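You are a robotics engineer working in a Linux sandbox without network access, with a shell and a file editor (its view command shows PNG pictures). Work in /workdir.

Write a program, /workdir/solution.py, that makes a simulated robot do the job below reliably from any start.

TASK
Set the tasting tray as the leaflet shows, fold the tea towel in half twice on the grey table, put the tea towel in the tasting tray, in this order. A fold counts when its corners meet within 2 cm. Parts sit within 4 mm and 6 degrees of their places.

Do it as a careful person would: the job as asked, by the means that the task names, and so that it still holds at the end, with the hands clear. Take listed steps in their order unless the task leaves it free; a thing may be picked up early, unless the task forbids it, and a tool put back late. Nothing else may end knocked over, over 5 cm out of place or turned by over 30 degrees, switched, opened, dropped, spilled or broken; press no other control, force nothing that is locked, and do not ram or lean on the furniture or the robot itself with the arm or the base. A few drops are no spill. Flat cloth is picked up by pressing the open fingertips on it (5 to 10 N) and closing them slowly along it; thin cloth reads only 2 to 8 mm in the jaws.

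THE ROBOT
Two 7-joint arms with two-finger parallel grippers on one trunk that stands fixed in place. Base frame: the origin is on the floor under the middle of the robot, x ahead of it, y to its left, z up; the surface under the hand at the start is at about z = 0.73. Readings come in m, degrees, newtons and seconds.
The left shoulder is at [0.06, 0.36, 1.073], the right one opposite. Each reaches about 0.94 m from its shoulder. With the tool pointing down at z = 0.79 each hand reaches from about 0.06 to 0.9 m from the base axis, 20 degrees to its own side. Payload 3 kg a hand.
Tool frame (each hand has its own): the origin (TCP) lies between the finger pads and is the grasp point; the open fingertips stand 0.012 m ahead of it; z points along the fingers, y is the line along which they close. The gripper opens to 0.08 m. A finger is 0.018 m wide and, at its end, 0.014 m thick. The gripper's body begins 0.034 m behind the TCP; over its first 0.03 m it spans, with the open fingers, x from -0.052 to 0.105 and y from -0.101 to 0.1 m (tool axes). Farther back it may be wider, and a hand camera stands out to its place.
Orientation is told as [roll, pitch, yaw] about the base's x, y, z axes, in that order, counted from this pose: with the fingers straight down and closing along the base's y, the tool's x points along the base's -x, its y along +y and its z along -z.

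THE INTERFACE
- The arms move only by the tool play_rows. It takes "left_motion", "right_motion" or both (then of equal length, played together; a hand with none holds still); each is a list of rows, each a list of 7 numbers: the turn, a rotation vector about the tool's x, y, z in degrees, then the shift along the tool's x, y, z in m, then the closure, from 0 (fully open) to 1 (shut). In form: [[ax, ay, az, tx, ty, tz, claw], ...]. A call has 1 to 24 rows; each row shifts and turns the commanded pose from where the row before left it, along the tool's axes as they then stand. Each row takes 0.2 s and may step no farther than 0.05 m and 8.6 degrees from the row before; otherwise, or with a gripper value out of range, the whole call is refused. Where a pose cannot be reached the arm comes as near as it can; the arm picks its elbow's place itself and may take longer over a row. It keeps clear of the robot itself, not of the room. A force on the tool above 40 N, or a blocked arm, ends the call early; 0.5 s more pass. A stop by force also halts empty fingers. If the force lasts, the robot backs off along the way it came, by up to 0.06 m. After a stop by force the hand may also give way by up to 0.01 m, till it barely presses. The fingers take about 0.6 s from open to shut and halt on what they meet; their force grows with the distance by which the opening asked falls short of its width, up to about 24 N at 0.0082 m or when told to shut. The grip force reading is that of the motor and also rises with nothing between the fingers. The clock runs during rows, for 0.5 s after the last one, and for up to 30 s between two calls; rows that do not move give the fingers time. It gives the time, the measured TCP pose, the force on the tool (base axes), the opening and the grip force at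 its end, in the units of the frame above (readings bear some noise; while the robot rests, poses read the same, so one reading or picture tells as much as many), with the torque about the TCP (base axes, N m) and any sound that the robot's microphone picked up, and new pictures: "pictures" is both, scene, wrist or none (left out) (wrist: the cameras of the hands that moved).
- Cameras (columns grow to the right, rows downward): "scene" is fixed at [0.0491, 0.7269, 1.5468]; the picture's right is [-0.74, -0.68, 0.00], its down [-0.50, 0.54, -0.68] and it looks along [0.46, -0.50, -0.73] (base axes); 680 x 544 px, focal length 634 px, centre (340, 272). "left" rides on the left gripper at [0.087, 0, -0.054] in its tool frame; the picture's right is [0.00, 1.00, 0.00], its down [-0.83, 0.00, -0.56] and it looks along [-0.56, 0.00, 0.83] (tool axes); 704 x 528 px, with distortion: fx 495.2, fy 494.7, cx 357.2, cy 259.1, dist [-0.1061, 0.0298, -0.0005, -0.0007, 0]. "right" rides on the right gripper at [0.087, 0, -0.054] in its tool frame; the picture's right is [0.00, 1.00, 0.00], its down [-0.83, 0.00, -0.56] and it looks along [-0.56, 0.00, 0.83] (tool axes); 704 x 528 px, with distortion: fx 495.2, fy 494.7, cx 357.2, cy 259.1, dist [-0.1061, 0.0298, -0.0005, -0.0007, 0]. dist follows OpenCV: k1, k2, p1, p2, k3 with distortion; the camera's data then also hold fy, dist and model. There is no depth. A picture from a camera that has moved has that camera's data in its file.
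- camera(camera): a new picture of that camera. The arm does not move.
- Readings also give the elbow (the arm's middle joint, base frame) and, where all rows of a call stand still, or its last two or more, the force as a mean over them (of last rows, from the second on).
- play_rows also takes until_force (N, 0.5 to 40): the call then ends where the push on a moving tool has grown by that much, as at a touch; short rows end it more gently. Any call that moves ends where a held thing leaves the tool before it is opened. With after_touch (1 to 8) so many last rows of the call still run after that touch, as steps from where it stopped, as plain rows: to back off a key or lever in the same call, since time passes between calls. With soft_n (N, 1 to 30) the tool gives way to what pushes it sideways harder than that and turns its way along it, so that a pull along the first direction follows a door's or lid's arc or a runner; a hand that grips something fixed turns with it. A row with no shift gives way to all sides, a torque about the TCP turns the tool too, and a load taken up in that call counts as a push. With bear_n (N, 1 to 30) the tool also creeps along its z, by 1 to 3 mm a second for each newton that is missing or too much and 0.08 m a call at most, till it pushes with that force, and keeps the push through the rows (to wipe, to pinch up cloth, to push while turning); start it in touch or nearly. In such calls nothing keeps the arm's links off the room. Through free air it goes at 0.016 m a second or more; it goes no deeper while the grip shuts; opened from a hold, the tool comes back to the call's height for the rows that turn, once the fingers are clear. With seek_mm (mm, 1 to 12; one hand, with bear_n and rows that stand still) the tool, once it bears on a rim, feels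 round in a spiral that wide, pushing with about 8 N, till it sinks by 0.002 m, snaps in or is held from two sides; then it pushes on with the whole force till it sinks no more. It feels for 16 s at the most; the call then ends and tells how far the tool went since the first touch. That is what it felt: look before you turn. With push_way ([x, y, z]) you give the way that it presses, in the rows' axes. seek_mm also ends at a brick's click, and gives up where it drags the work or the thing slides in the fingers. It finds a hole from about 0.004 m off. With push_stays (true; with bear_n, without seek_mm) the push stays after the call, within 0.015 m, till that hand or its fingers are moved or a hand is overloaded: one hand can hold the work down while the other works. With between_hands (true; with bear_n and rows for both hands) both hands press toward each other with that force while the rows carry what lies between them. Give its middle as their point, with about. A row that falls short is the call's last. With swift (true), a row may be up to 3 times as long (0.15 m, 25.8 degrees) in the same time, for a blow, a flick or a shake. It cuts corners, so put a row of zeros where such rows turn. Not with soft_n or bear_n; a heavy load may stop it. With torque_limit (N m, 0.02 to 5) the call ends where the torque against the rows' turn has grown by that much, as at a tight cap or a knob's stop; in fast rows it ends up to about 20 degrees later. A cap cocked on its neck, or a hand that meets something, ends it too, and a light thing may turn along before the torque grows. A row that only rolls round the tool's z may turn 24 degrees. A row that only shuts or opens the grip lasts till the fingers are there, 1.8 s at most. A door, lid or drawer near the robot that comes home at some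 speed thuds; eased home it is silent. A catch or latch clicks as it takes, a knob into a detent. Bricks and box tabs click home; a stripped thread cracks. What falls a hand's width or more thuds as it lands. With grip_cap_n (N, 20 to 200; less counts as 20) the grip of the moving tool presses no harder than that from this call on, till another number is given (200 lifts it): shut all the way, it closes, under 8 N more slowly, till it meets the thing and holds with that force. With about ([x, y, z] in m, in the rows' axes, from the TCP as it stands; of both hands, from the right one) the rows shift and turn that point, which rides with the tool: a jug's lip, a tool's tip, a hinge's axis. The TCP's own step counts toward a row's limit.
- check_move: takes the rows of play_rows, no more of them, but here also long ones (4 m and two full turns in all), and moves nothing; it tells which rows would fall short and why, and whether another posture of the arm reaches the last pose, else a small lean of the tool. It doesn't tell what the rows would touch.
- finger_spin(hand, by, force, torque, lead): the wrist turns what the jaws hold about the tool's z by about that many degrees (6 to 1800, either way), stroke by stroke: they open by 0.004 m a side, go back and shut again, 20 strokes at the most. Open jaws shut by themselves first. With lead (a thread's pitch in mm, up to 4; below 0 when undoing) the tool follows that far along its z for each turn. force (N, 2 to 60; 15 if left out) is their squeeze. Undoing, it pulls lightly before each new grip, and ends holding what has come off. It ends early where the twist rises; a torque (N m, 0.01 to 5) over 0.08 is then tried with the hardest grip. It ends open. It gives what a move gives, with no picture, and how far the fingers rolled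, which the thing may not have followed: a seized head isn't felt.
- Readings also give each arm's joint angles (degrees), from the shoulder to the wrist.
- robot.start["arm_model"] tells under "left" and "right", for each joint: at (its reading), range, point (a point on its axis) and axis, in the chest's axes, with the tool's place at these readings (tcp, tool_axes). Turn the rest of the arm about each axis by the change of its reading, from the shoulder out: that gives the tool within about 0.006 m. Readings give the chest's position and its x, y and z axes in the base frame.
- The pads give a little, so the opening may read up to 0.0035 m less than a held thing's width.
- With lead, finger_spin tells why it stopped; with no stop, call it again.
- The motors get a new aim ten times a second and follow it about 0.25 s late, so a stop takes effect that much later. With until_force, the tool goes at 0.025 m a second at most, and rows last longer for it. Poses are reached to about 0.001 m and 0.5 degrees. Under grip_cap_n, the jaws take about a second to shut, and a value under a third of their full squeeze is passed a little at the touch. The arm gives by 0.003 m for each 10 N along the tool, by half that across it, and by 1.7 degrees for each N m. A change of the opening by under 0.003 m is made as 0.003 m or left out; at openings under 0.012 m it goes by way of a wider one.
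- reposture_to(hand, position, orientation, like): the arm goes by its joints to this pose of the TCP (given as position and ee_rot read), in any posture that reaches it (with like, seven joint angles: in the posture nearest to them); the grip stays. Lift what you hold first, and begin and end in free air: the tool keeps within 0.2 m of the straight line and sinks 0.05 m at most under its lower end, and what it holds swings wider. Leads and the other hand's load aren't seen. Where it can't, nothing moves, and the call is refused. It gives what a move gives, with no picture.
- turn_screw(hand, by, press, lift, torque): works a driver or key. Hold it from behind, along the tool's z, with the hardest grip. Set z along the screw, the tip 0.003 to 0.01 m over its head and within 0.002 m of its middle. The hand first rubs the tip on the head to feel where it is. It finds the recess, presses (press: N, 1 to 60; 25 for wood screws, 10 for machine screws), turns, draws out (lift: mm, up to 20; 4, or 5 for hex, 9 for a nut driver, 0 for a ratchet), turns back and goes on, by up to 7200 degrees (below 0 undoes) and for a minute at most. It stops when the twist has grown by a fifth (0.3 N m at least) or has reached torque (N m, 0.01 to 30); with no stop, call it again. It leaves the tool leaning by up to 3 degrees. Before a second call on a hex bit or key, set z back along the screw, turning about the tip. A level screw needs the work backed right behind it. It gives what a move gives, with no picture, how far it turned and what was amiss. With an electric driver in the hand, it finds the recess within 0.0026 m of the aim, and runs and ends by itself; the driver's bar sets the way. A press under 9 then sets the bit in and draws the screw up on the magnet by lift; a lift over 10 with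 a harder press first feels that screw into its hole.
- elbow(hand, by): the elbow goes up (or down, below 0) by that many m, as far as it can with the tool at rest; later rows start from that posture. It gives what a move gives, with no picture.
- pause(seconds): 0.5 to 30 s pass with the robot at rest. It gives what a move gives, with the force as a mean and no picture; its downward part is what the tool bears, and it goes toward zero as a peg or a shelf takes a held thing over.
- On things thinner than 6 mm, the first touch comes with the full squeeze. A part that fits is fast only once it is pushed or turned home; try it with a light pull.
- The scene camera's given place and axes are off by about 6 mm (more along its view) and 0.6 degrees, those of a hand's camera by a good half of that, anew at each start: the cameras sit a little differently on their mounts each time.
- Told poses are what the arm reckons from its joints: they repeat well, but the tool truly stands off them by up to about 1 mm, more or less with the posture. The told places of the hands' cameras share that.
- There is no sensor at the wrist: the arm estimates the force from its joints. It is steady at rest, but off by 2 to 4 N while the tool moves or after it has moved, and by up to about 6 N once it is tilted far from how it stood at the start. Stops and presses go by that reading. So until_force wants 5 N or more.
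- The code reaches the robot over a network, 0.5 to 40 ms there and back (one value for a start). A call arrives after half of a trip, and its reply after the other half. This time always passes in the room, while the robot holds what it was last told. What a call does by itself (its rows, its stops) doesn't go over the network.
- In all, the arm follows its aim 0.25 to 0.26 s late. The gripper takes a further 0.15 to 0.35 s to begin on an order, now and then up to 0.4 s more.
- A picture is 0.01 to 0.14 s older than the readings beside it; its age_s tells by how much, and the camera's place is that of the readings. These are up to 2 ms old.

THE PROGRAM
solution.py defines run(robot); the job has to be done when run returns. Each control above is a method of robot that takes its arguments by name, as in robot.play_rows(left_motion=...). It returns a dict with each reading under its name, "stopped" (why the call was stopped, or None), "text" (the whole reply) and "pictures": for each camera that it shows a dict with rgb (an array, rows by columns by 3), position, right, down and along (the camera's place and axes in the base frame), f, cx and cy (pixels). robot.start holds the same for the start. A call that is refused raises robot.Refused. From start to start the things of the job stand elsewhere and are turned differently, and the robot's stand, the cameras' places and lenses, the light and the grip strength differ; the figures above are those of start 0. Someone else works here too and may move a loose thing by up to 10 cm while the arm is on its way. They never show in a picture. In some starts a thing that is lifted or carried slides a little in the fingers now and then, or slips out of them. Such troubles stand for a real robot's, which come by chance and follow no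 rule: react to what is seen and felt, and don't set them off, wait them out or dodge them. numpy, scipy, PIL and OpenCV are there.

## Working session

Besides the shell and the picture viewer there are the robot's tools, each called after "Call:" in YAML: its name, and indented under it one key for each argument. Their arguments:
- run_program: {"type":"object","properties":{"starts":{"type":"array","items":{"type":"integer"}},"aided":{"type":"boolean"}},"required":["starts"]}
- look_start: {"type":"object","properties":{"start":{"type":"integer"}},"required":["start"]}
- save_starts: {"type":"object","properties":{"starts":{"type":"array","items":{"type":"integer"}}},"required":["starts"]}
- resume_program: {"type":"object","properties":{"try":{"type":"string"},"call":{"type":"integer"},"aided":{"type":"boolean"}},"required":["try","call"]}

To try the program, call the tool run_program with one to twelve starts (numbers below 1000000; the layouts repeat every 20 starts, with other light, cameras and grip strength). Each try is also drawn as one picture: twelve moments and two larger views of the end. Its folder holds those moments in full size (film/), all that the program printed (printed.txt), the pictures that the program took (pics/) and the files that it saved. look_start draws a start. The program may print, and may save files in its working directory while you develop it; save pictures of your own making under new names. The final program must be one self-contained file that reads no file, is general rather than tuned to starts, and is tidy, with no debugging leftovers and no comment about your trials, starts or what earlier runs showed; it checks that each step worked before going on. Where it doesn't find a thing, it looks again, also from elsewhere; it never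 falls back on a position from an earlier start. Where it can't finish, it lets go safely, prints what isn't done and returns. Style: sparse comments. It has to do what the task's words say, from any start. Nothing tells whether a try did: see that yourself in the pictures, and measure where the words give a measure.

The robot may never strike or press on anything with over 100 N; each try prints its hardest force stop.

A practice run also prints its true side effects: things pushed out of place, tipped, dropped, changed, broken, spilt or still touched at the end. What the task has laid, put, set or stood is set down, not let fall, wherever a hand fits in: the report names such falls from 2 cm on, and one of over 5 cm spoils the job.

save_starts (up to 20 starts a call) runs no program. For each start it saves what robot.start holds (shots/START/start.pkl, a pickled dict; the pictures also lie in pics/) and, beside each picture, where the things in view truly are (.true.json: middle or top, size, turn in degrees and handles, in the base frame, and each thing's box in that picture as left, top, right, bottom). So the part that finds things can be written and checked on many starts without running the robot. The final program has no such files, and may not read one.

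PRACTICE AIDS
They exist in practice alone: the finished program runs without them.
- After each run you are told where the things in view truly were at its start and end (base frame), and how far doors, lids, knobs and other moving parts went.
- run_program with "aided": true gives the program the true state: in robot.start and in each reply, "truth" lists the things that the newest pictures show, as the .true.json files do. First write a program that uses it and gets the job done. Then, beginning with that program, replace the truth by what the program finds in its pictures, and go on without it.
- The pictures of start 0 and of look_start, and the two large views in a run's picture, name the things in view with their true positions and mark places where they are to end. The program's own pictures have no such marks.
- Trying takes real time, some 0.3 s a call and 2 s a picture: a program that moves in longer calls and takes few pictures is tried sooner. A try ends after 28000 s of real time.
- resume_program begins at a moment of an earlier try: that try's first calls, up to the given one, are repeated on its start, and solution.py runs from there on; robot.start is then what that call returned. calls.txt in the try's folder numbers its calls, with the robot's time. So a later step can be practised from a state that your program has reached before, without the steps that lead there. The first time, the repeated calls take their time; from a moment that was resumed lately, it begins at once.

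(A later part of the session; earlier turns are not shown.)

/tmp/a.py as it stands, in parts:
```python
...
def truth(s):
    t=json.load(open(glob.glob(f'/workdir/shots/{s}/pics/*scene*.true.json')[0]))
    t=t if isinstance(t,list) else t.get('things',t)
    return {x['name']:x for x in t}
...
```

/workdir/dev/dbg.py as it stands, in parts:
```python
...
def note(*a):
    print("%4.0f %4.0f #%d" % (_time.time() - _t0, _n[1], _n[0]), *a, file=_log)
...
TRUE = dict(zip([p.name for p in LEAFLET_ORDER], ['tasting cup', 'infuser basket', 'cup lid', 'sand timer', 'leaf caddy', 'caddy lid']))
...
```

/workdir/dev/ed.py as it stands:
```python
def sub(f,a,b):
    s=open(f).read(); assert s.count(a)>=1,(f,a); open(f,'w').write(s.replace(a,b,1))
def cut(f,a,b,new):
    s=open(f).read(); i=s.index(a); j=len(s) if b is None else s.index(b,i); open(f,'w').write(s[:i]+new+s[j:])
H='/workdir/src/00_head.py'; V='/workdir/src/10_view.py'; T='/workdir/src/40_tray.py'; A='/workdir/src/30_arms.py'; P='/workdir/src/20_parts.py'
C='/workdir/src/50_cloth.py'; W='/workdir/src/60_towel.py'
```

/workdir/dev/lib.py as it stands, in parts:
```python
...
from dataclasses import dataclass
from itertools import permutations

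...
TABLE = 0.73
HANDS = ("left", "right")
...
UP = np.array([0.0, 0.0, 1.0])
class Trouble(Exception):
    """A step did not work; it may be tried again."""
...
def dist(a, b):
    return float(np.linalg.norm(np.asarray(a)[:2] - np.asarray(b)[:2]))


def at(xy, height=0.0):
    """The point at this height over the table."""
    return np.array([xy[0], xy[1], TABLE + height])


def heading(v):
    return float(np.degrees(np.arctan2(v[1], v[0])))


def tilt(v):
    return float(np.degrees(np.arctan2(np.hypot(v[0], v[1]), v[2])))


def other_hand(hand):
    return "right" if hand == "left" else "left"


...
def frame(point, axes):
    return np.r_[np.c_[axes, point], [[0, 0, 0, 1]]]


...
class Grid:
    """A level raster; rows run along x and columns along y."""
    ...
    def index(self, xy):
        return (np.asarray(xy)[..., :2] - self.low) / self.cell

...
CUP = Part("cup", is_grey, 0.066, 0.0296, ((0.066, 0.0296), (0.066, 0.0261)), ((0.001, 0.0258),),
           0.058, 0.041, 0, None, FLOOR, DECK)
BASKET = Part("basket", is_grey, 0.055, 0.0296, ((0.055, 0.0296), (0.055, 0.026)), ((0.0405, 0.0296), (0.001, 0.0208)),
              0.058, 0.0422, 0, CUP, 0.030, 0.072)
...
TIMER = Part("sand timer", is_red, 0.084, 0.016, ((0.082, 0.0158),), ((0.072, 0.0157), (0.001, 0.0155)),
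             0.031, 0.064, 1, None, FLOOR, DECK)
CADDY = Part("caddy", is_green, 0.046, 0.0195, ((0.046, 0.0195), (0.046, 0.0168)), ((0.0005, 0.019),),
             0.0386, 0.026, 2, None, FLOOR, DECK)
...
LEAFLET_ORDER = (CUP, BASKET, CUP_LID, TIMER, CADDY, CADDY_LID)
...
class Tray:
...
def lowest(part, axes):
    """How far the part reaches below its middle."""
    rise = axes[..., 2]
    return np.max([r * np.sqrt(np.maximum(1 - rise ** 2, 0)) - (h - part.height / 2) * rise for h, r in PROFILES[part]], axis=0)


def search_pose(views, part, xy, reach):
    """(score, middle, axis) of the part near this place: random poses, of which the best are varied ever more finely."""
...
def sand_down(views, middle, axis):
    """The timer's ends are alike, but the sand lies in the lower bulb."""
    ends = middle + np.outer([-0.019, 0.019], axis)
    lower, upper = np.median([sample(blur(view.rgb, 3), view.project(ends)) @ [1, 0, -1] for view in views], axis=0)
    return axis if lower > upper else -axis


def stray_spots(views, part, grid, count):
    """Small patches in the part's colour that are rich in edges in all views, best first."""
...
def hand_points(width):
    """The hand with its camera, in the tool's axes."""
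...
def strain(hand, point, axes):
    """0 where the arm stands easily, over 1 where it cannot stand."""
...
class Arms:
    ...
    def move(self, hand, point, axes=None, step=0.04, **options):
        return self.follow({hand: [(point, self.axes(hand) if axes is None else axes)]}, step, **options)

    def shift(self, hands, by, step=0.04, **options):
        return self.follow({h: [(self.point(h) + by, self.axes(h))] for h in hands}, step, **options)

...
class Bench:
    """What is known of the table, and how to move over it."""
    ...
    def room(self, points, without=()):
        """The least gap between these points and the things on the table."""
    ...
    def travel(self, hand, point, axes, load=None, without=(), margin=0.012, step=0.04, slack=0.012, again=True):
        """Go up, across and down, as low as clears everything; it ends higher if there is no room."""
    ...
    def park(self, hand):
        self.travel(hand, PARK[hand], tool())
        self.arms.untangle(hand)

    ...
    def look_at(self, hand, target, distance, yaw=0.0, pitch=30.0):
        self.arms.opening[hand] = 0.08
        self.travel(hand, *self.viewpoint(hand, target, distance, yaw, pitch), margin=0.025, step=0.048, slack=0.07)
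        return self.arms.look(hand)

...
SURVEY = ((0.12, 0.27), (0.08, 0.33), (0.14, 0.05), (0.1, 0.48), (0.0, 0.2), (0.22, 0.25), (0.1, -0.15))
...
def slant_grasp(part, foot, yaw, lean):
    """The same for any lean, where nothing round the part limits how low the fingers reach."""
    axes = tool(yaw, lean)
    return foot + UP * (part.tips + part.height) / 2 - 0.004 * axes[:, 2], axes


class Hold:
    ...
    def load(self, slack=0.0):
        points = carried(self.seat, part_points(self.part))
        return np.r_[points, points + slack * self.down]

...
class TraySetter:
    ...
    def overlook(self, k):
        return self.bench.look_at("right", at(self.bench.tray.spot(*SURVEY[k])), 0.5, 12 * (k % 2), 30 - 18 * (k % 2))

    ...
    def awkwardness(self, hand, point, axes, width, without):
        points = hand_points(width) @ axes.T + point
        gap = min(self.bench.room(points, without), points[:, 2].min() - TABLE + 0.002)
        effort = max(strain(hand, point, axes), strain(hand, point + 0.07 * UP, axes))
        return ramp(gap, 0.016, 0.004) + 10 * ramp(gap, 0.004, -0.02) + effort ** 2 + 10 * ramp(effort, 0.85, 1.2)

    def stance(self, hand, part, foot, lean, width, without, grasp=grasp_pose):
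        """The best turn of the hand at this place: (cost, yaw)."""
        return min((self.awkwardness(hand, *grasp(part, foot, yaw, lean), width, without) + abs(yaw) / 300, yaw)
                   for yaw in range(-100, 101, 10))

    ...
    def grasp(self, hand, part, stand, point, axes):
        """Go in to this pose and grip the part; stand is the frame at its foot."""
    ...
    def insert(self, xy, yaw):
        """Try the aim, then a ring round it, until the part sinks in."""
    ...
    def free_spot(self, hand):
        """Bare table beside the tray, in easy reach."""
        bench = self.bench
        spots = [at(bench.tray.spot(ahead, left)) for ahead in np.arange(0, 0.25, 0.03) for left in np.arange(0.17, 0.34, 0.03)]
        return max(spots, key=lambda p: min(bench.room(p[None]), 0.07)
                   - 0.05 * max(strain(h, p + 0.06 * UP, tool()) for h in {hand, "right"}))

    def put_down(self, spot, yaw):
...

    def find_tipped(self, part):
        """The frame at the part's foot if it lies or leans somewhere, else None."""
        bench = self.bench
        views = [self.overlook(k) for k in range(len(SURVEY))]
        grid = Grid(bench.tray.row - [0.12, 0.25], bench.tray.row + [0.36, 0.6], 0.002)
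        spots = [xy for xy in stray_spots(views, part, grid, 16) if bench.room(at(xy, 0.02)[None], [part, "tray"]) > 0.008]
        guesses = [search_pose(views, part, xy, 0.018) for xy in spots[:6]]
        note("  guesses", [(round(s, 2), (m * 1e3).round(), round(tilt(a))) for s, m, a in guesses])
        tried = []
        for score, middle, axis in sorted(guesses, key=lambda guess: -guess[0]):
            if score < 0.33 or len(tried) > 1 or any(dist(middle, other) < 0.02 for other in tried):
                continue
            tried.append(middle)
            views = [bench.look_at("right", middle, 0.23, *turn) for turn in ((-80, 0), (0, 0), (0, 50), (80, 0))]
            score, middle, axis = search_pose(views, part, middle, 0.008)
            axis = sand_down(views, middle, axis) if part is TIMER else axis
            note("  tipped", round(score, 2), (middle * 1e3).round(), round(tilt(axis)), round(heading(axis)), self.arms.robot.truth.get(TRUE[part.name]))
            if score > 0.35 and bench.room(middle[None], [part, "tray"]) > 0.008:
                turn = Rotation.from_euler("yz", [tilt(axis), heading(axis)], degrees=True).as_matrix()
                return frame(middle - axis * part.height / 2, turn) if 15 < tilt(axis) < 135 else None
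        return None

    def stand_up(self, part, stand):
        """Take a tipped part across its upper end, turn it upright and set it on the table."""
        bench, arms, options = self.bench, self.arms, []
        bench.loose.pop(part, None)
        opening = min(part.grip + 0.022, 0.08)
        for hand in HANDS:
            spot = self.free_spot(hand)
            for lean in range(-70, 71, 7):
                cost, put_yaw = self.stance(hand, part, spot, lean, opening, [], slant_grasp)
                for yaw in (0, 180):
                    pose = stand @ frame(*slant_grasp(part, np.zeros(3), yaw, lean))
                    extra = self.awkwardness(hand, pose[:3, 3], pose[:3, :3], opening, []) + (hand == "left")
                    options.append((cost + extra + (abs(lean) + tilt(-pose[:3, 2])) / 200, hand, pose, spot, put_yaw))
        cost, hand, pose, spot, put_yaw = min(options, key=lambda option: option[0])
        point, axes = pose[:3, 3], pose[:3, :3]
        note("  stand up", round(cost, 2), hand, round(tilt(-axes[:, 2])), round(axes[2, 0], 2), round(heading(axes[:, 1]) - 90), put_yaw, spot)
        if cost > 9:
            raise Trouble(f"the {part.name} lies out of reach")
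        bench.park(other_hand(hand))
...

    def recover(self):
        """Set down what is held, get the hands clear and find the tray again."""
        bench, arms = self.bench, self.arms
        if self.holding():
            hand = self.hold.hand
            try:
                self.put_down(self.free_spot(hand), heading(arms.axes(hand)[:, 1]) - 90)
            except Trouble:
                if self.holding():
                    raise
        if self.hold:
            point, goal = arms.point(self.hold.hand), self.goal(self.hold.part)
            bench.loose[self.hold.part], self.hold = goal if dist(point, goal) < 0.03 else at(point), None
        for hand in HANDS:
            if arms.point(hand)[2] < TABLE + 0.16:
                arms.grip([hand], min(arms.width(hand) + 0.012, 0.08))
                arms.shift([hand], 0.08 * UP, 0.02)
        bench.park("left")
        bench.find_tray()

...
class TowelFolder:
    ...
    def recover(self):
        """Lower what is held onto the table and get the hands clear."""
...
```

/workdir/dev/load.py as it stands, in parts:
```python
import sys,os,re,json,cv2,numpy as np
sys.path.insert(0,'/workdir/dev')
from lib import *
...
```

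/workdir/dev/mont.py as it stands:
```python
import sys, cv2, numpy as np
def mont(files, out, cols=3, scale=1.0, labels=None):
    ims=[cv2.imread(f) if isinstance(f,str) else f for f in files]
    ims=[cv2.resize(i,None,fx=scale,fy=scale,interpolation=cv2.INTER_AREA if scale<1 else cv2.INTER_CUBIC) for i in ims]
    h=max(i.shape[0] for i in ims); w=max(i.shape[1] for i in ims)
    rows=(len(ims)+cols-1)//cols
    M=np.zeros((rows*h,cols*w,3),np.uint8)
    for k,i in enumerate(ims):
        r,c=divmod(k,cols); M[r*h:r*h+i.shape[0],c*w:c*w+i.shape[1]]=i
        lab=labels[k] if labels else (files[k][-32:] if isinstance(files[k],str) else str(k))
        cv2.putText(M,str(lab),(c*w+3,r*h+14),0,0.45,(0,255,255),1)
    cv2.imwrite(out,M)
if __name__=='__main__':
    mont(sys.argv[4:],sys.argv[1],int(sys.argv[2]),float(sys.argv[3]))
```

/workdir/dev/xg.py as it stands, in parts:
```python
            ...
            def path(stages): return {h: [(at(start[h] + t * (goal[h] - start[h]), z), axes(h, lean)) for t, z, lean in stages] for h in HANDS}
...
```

```bash
cd /workdir; python3 - <<'P'
import sys; sys.path.insert(0,'dev')
from ed import *
cut(T,'    def find_tipped','    def recover(self)','''    def find_tipped(self, part):
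        """The frame at the part's foot if it lies or leans somewhere, else None."""
        bench = self.bench

        def clear(xy, share):
            return bench.room(at(xy, 0.015)[None], [part, "tray"]) > share * part.radius

        views = [self.overlook(k) for k in range(len(SURVEY))]
        grid = Grid(bench.tray.row - [0.12, 0.25], bench.tray.row + [0.36, 0.6], 0.002)
        spots = [xy for xy in stray_spots(views, part, grid, 16) if clear(xy, 0.3)]
        guesses = sorted((search_pose(views, part, xy, 0.018) for xy in spots[:6]), key=lambda guess: -guess[0])
        note("  guesses", [(round(s, 2), (m * 1e3).round(), round(tilt(a))) for s, m, a in guesses])
        found = []
        for score, middle, _ in guesses:
            settled = len(found) > 1 or any(f[0] > score + 0.1 or dist(f[1], middle) < 0.02 for f in found)
            if score > 0.33 and clear(middle, 0.6) and not settled:
                views = [bench.look_at("right", middle, 0.23, *turn) for turn in ((-80, 0), (0, 0), (0, 50), (80, 0))]
                score, middle, axis = search_pose(views, part, middle, 0.008)
                found.append((score, middle, sand_down(views, middle, axis) if part is TIMER else axis))
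                note("  tipped", round(score, 2), (middle * 1e3).round(), round(tilt(found[-1][2])), round(heading(found[-1][2])), self.arms.robot.truth.get(TRUE[part.name]))
        score, middle, axis = max(found, key=lambda f: f[0], default=(0.0, None, UP))
        if score < 0.38 or not 15 < tilt(axis) < 135:
            return None
        return frame(middle - axis * part.height / 2, Rotation.from_euler("yz", [tilt(axis), heading(axis)], degrees=True).as_matrix())

    def ways_to_stand(self, hand, part, stand, opening):
        """Each as (cost, hand, the tool's frame to take it, where and with what yaw to put it down)."""
        spot = self.free_spot(hand)
        for lean in range(-70, 71, 7):
            cost, put_yaw = self.stance(hand, part, spot, lean, opening, [], slant_grasp)
            for side, roll in product((0, 180), range(-30, 31, 6)):
                pose = stand @ frame(*slant_grasp(part, np.zeros(3), side + roll, lean))
                extra = self.awkwardness(hand, pose[:3, 3], pose[:3, :3], opening, []) + (hand == "left")
                yield cost + extra + (abs(lean) + abs(roll) + tilt(-pose[:3, 2])) / 200, hand, pose, spot, put_yaw

    def stand_up(self, part, stand):
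        """Take a tipped part across its upper end, turn it upright and set it on the table."""
        bench, arms = self.bench, self.arms
        bench.loose.pop(part, None)
        opening = part.grip + 0.014
        ways = [option for hand in HANDS for option in self.ways_to_stand(hand, part, stand, opening)]
        cost, hand, pose, spot, put_yaw = min(ways, key=lambda option: option[0])
        point, axes = pose[:3, 3], pose[:3, :3]
        note("  stand up", round(cost, 2), hand, round(tilt(-axes[:, 2])), round(axes[2, 0], 2), round(heading(axes[:, 1]) - 90), put_yaw, spot)
        if cost > 9:
            raise Trouble(f"the {part.name} lies out of reach")
        bench.park(other_hand(hand))
        arms.opening[hand] = opening
        bench.travel(hand, point - 0.05 * axes[:, 2] + 0.05 * UP, axes, margin=0.02)
        arms.move(hand, point - 0.045 * axes[:, 2], axes, 0.02)
        self.grasp(hand, part, stand, point, axes)
        arms.shift([hand], 0.025 * UP, 0.008)
        self.put_down(spot, put_yaw)
        bench.park("left")

''')
sub(H,'import permutations','import permutations, product')
sub(T,"/ 2 - 0.004 * axes[:, 2], axes","/ 2 - 0.005 * axes[:, 2], axes")
P
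./mk; cat > /tmp/p.py <<'P'
import sys,pickle; sys.path.insert(0,'/workdir/dev')
from load import *
import lib
class R: start=pickle.load(open('/workdir/shots/17/start.pkl','rb'))
rng=np.random.default_rng(1)
def best(near,right,part,xy,head,t=90):
    b=Bench(R); b.tray=Tray(np.array([near+.093,right-.105]),0.); b.leaflet=(near+.405,0); b.seated=list(LEAFLET_ORDER[:LEAFLET_ORDER.index(part)])
    s=TraySetter(b); Rm=Rotation.from_euler('yz',[t,head],degrees=True).as_matrix(); a=Rm[:,2]
    st=frame(at(xy,lowest(part,a))-a*part.height/2,Rm)
    o=min((o for h in HANDS for o in s.ways_to_stand(h,part,st,part.grip+.014)),key=lambda o:o[0])
    P=hand_points(part.grip+.014)@o[2][:3,:3].T+o[2][:3,3]
    return round(o[0],1),o[1],round(tilt(-o[2][:3,2])),round(o[2][2,1],2),'room',round(b.room(P)*1e3),'table',round((P[:,2].min()-TABLE)*1e3),'strain',round(strain(o[1],o[2][:3,3],o[2][:3,:3]),2)
print(best(.415,-.36,CADDY,(.75,-.215),101))
for k in range(24):
    near=rng.choice([.265,.315,.365,.415]); right=rng.choice([-.21,-.31]); part=[BASKET,TIMER,CADDY,CUP][k%4]
    xy=(near+rng.uniform(.05,.35),right+rng.uniform(.05,.3)); head=rng.uniform(-180,180)
    print(part.name,near,right,np.round([xy[0]-near,xy[1]-right],2)*100,round(head),best(near,right,part,xy,head,78 if part is BASKET else 88))
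P
time python3 /tmp/p.py
```

```text
(np.float64(2.6), 'right', 28, np.float64(0.1), 'room', 4, 'table', 5, 'strain', np.float64(0.78))
basket 0.315 -0.31 [34.  9.] 162 (np.float64(0.4), 'right', 29, np.float64(0.0), 'room', 24, 'table', 19, 'strain', 0.0)
sand timer 0.265 -0.21 [18. 26.] -33 (np.float64(0.9), 'right', 18, np.float64(0.0), 'room', 90, 'table', 9, 'strain', 0.0)
caddy 0.365 -0.31 [ 6. 24.] 14 (np.float64(1.3), 'right', 53, np.float64(0.0), 'room', 136, 'table', 7, 'strain', 0.0)
cup 0.415 -0.21 [29. 13.] -17 (np.float64(4.6), 'right', 30, np.float64(-0.41), 'room', -2, 'table', 0, 'strain', np.float64(0.76))
basket 0.415 -0.21 [17. 10.] -86 (np.float64(0.4), 'right', 22, np.float64(0.0), 'room', 16, 'table', 21, 'strain', 0.0)
sand timer 0.265 -0.31 [13. 17.] 173 (np.float64(1.0), 'right', 18, np.float64(0.0), 'room', 71, 'table', 9, 'strain', np.float64(0.05))
caddy 0.365 -0.31 [27. 19.] -80 (np.float64(1.1), 'right', 25, np.float64(0.0), 'room', 34, 'table', 10, 'strain', 0.0)
cup 0.365 -0.21 [34. 18.] -138 (np.float64(0.4), 'right', 25, np.float64(0.0), 'room', 34, 'table', 19, 'strain', 0.0)
basket 0.315 -0.31 [28. 20.] 150 (np.float64(0.4), 'right', 29, np.float64(0.0), 'room', 103, 'table', 19, 'strain', 0.0)
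sand timer 0.315 -0.21 [21. 16.] -158 (np.float64(0.9), 'right', 18, np.float64(0.0), 'room', 43, 'table', 9, 'strain', 0.0)
caddy 0.315 -0.31 [31. 20.] -86 (np.float64(1.3), 'right', 25, np.float64(0.0), 'room', 10, 'table', 10, 'strain', 0.0)
cup 0.315 -0.31 [20. 18.] 91 (np.float64(0.8), 'right', 53, np.float64(0.0), 'room', 100, 'table', 16, 'strain', 0.0)
basket 0.265 -0.21 [30. 22.] 103 (np.float64(0.6), 'right', 50, np.float64(-0.0), 'room', 34, 'table', 19, 'strain', np.float64(0.19))
sand timer 0.415 -0.21 [29. 10.] -151 (np.float64(1.3), 'right', 18, np.float64(0.0), 'room', 9, 'table', 9, 'strain', 0.0)
caddy 0.265 -0.31 [31. 27.] -10 (np.float64(11.6), 'right', 34, np.float64(0.21), 'room', -42, 'table', 0, 'strain', np.float64(0.35))
cup 0.365 -0.21 [ 5. 21.] 79 (np.float64(0.4), 'right', 46, np.float64(-0.0), 'room', 187, 'table', 18, 'strain', 0.0)
basket 0.315 -0.31 [13. 10.] 50 (np.float64(0.7), 'right', 50, np.float64(0.0), 'room', 64, 'table', 19, 'strain', 0.0)
sand timer 0.415 -0.31 [34.  9.] -6 (np.float64(18.6), 'right', 21, np.float64(-0.21), 'room', -68, 'table', 1, 'strain', np.float64(1.06))
caddy 0.315 -0.31 [18. 20.] -171 (np.float64(1.1), 'right', 25, np.float64(0.0), 'room', 85, 'table', 10, 'strain', 0.0)
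cup 0.315 -0.31 [33. 26.] 139 (np.float64(0.4), 'right', 25, np.float64(0.0), 'room', 49, 'table', 19, 'strain', 0.0)
basket 0.265 -0.31 [12. 24.] -104 (np.float64(0.4), 'right', 15, np.float64(0.0), 'room', 92, 'table', 22, 'strain', 0.0)
sand timer 0.415 -0.31 [ 7. 26.] -121 (np.float64(0.9), 'right', 18, np.float64(0.0), 'room', 116, 'table', 9, 'strain', 0.0)
caddy 0.265 -0.21 [15. 22.] -116 (np.float64(1.1), 'right', 25, np.float64(0.0), 'room', 80, 'table', 10, 'strain', 0.0)
cup 0.365 -0.21 [ 5. 12.] -28 (np.float64(0.4), 'right', 46, np.float64(0.0), 'room', 22, 'table', 18, 'strain', 0.0)
real	0m42.869s
user	0m42.926s
sys	0m0.068s
```

```bash
cd /workdir; sed -i 's/        if cost > 9:/        if cost > 6:/' src/40_tray.py; ./xf 144_start28 100 1 'right(BASKET)' 064_start17 193 4 'right(CADDY)' 125_start11 245 4 'right(CADDY)'
```

```text
(no output)
```

Call:
resume_program:
  try: "144_start28"
  call: 70
  aided: true

```text
start 28: the program ran to its end; ended at 194 s after 56 calls; force stops 0; side effects: none; picture: runs/151_start28/film.png
truly, at the start (base frame, m): tasting cup middle [0.475, -0.013, 0.763], turned -158.0 degrees; infuser basket middle [0.378, -0.099, 0.757], turned -120.0 degrees; cup lid middle [0.641, -0.126, 0.743], turned -157.0 degrees; sand timer middle [0.583, 0.016, 0.772], turned -177.0 degrees; leaf caddy middle [0.575, -0.042, 0.753], turned 117.0 degrees; caddy lid middle [0.665, 0.022, 0.742], turned -8.0 degrees; tea towel middle [0.55, 0.226, 0.751], its own corners [[0.424, 0.183, 0.732], [0.522, 0.165, 0.731], [0.648, 0.326, 0.731], [0.603, 0.317, 0.731]], 20% lying open; grey table top [0.68, 0.015, 0.73], turned -90.0 degrees; tasting tray top [0.643, -0.315, 0.736], turned -90.0 degrees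; tasting tray middle [0.595, -0.315, 0.744], turned -90.0 degrees; tasting tray leaflet middle [0.874, 0.015, 0.863], turned -90.0 degrees
truly, at the end (base frame, m): tasting cup middle [0.459, -0.249, 0.769], turned -158.0 degrees; infuser basket middle [0.443, -0.099, 0.757], turned 173.0 degrees; cup lid middle [0.641, -0.126, 0.743], turned -157.0 degrees; sand timer middle [0.583, 0.016, 0.772], turned -177.0 degrees; leaf caddy middle [0.575, -0.042, 0.753], turned 117.0 degrees; caddy lid middle [0.665, 0.022, 0.742], turned -8.0 degrees; tea towel middle [0.55, 0.226, 0.751], its own corners [[0.424, 0.183, 0.732], [0.522, 0.165, 0.731], [0.648, 0.326, 0.731], [0.603, 0.317, 0.731]], 20% lying open; grey table top [0.68, 0.015, 0.73], turned -90.0 degrees; tasting tray top [0.643, -0.315, 0.736], turned -90.0 degrees; tasting tray middle [0.595, -0.315, 0.744], turned -90.0 degrees
```

Call:
resume_program:
  try: "064_start17"
  call: 164
  aided: true

```text
start 17: the program ran to its end; ended at 288 s after 55 calls; force stops 0; side effects: none; picture: runs/152_start17/film.png
truly, at the start (base frame, m): tasting cup middle [0.728, -0.27, 0.763], turned 113.0 degrees; infuser basket middle [0.469, -0.266, 0.757], turned -10.0 degrees; cup lid middle [0.725, -0.087, 0.743], turned -25.0 degrees; sand timer middle [0.573, -0.185, 0.772], turned -70.0 degrees; leaf caddy middle [0.747, -0.176, 0.753], turned 86.0 degrees; caddy lid middle [0.641, -0.157, 0.742], turned 106.0 degrees; tea towel middle [0.658, 0.12, 0.751], its own corners [[0.522, 0.078, 0.731], [0.619, 0.044, 0.731], [0.758, 0.236, 0.731], [0.691, 0.115, 0.773]], 19% lying open; grey table top [0.73, -0.135, 0.73], turned -90.0 degrees; tasting tray top [0.693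, -0.465, 0.736], turned -90.0 degrees; tasting tray middle [0.645, -0.465, 0.744], turned -90.0 degrees
truly, at the end (base frame, m): tasting cup middle [0.508, -0.399, 0.769], turned 113.0 degrees; infuser basket middle [0.508, -0.399, 0.787], turned -6.0 degrees; cup lid middle [0.508, -0.399, 0.821], turned 5.0 degrees; sand timer middle [0.509, -0.472, 0.778], turned -150.0 degrees; leaf caddy middle [0.508, -0.266, 0.753], turned -167.0 degrees; caddy lid middle [0.641, -0.157, 0.742], turned 106.0 degrees; tea towel middle [0.658, 0.12, 0.751], its own corners [[0.522, 0.078, 0.731], [0.619, 0.044, 0.731], [0.758, 0.236, 0.731], [0.691, 0.115, 0.773]], 19% lying open; grey table top [0.73, -0.135, 0.73], turned -90.0 degrees; tasting tray top [0.693, -0.465, 0.736], turned -90.0 degrees
```

```bash
cd /workdir; ./tl 151 152; sed -n 218,231p runs/125_start11/trace.txt | cut -c1-200; grep -E "#2(1[5-9]|2[0-9]|3[0-4]) " runs/125_start11/log.txt | cut -c1-150
```

```text
== runs/151_start28
 139 #29   guesses [(0.46, [788 190 768], 129), (0.45, [777 183 779], 129), (0.45, [488 -11 755], 78), (0.37, [493 -9 755], 76), (0.32, [546 284 769], 112), (0.31, [338 -45 758], 84)]
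 165 #37   tipped 0.56 [485. -11. 756.] 78 97 {'infuser basket', 'centre': [0.485, -0.013, 0.756], 'yaw': -163.0, 'tilt': 78, 
 165 #37   stand up 0.86 right 57 0.84 -262 -20 [ 0.458 -0.115  0.73 ]
 187 #49 TROUBLE the right hand did not arrive 
 194 #56 RESULT {'infuser basket', 'centre': [0.443, -0.099, 0.757], 'yaw': 173.0, 'tilt': 0, 
== runs/152_start17
 229 #29   guesses [(0.65, [750 -216 751], 88), (0.65, [749 -216 751], 88), (0.64, [749 -216 752], 89), (0.46, [572 76 761], 72), (0.45, [578 70 757], 94), (0.39, [732 120 756], 119)]
 257 #37   tipped 0.76 [ 750. -216.  750.] 89 100 {'leaf caddy', 'centre': [0.749, -0.216, 0.75], 'yaw': 10.0, 'tilt': 90, 
 257 #37   stand up 4.07 right 23 -0.32 -80 20 [ 0.509 -0.266  0.73 ]
 288 #55 RESULT {'leaf caddy', 'centre': [0.508, -0.266, 0.753], 'yaw': -167.0, 'tilt': 0, 
#218 230.7 play_rows R[3 [  7.   -0.1 -14.4] c1.00] p[ 0.3153 -0.3951  0.7919] r[ -0.2  26.2 -30.3] f[0.4 0.2 0.9] w0.0391 g27 {} 
#219 232.0 play_rows R[4 [-10.4   1.  -30.1] c1.00] p[ 0.3349 -0.4065  0.8146] r[ -0.4  26.1 -39.9] f[-0.4 -1.9  1.6] w0.0389 g26 {} 
#220 232.0 camera {'camera': 'right'} 
#221 233.1 play_rows R[2 [24.7  0.  28. ] c1.00] p[ 0.3088 -0.3844  0.8005] r[ -0.4  26.  -40.4] f[2.2 0.2 1.1] w0.0389 g27 {} 
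#222 233.1 camera {'camera': 'right'} 
#223 234.1 play_rows R[2 [-4.6 -0.3 10.2] c1.00] p[ 0.3079 -0.3845  0.7895] r[  0.3  26.3 -40. ] f[ 1.7 -1.7  1. ] w0.0389 g26 {} 
#224 235.2 play_rows R[3 [-3.5  0.3  6.3] c1.00] p[ 0.3081 -0.3847  0.7817] r[ -0.2  26.5 -40.2] f[1.4 0.  1.9] w0.0389 g27 {} 
#225 236.4 play_rows R[3 [-2.4  0.   4.8] c1.00] p[ 0.3082 -0.385   0.7813] r[ -0.4  26.1 -39.8] f[ 1.  -1.3  1. ] w0.0389 g26 {'until_force': 9} stopped in row 3 (right hand): the force on the tool c
#226 236.4 camera {'camera': 'right'} 
#227 237.4 play_rows R[2 [ 4.4 -0.1 -9. ] c1.00] p[ 0.308  -0.3841  0.7913] r[ -0.2  26.4 -40.1] f[ 1.8 -1.5  0.2] w0.0389 g26 {} 
#228 237.4 camera {'camera': 'right'} 
#229 238.3 play_rows R[1 [-3.   1.   2.2] c1.00] p[ 0.3106 -0.3851  0.7877] r[  0.1  25.8 -40.1] f[ 0.9 -0.4  0.8] w0.0389 g26 {} 
#230 239.0 play_rows R[1 [0.9 0.1 0.1] c1.00] p[ 0.31   -0.3841  0.7887] r[ -0.5  26.1 -40.3] f[ 2.2 -1.5 -0.1] w0.0389 g26 {} 
#231 239.7 play_rows R[1 [-0.5 -0.3  0.5] c1.00] p[ 0.3101 -0.384   0.7876] r[ -0.3  26.6 -40.2] f[ 1.7 -1.5 -0.5] w0.0388 g26 {} 
 255  230 #217   grip 0.0391 [-16.6  -3.   36.8]
 257  232 #220    hold 0.52 0.58 2.0
 258  232 #220    swung 0.59 -3.0 -8.4
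 258  232 #220   sight [-0.6  0.1]
 259  233 #222    hold 0.61 0.68 -1.0
 261  235 #224   probe [0. 0.] 4.6 [1.4 0.  1.9]
 262  236 #225   home 5.0 [ 1.  -1.3  1. ]
 262  236 #226    hold 0.13 0.6 -8.8
 264  237 #228    hold 0.17 0.63 -1.3
 266  241 #232   probe [1.6 0. ] 3.2 [ 1.1 -2.1  4.9]
 268  242 #233   home 6.7 [ 2.2 -1.4  3.5]
 269  242 #234    hold 0.39 0.67 1.1
```

```bash
cd /workdir && ls && wc -l src/*.py && cp -r src bak/src_152 && cat mk lg tl
```

```text
__pycache__
bak
dev
f2
f3
f4
lg
mk
pics
pt
rs
runs
rx
s3
s4
see
sh
shots
show
solution.py
src
start0
t2
tl
v2
view
xf
    85 src/00_head.py
   151 src/10_view.py
   272 src/20_parts.py
   103 src/25_fallen.py
   315 src/30_arms.py
   434 src/40_tray.py
   138 src/50_cloth.py
   609 src/60_towel.py
    47 src/70_main.py
  2154 total
#!/bin/bash
# usage: ./mk [extra files]  -> solution.py ; lib.py holds the sources without extras
cd /workdir; cat src/*.py > dev/lib.py; cat src/*.py "$@" > solution.py; python3 -m py_compile solution.py
#!/bin/bash
# lg RUN [pattern]: towel part of the logs
cd /workdir; for d in runs/${1}_start*; do echo "== $d"; sed -n '/TRAYDONE/,$p' $d/log.txt | grep -E "${2:-LOOK|TROUBLE|GAVE|span|halted}" | cut -c6-190 | sed 's/area //; s/True //; s/\. / /g; s/\.\]/]/g; s/ o[01]\...//'; grep -c TROUBLE <(sed '/TRAYDONE/,$d' $d/log.txt); done
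#!/bin/bash
cd /workdir; for d in "$@"; do for e in runs/${d}_start*; do echo == $e; grep -E "guesses|tipped|stand up|RESULT|NOT F|TROUBLE" <(sed '/TRAYDONE/,$d' $e/log.txt) | sed -E "s/'size'[^]]*\], //; s/'foot_top.*//; s/'name': //; s/array//g; s/\., +/ /g; s/\.\]\)/]/g; s/\(\[ */[/g; s/\(stopped in.*one\)//" | cut -c6-250; done; done
```

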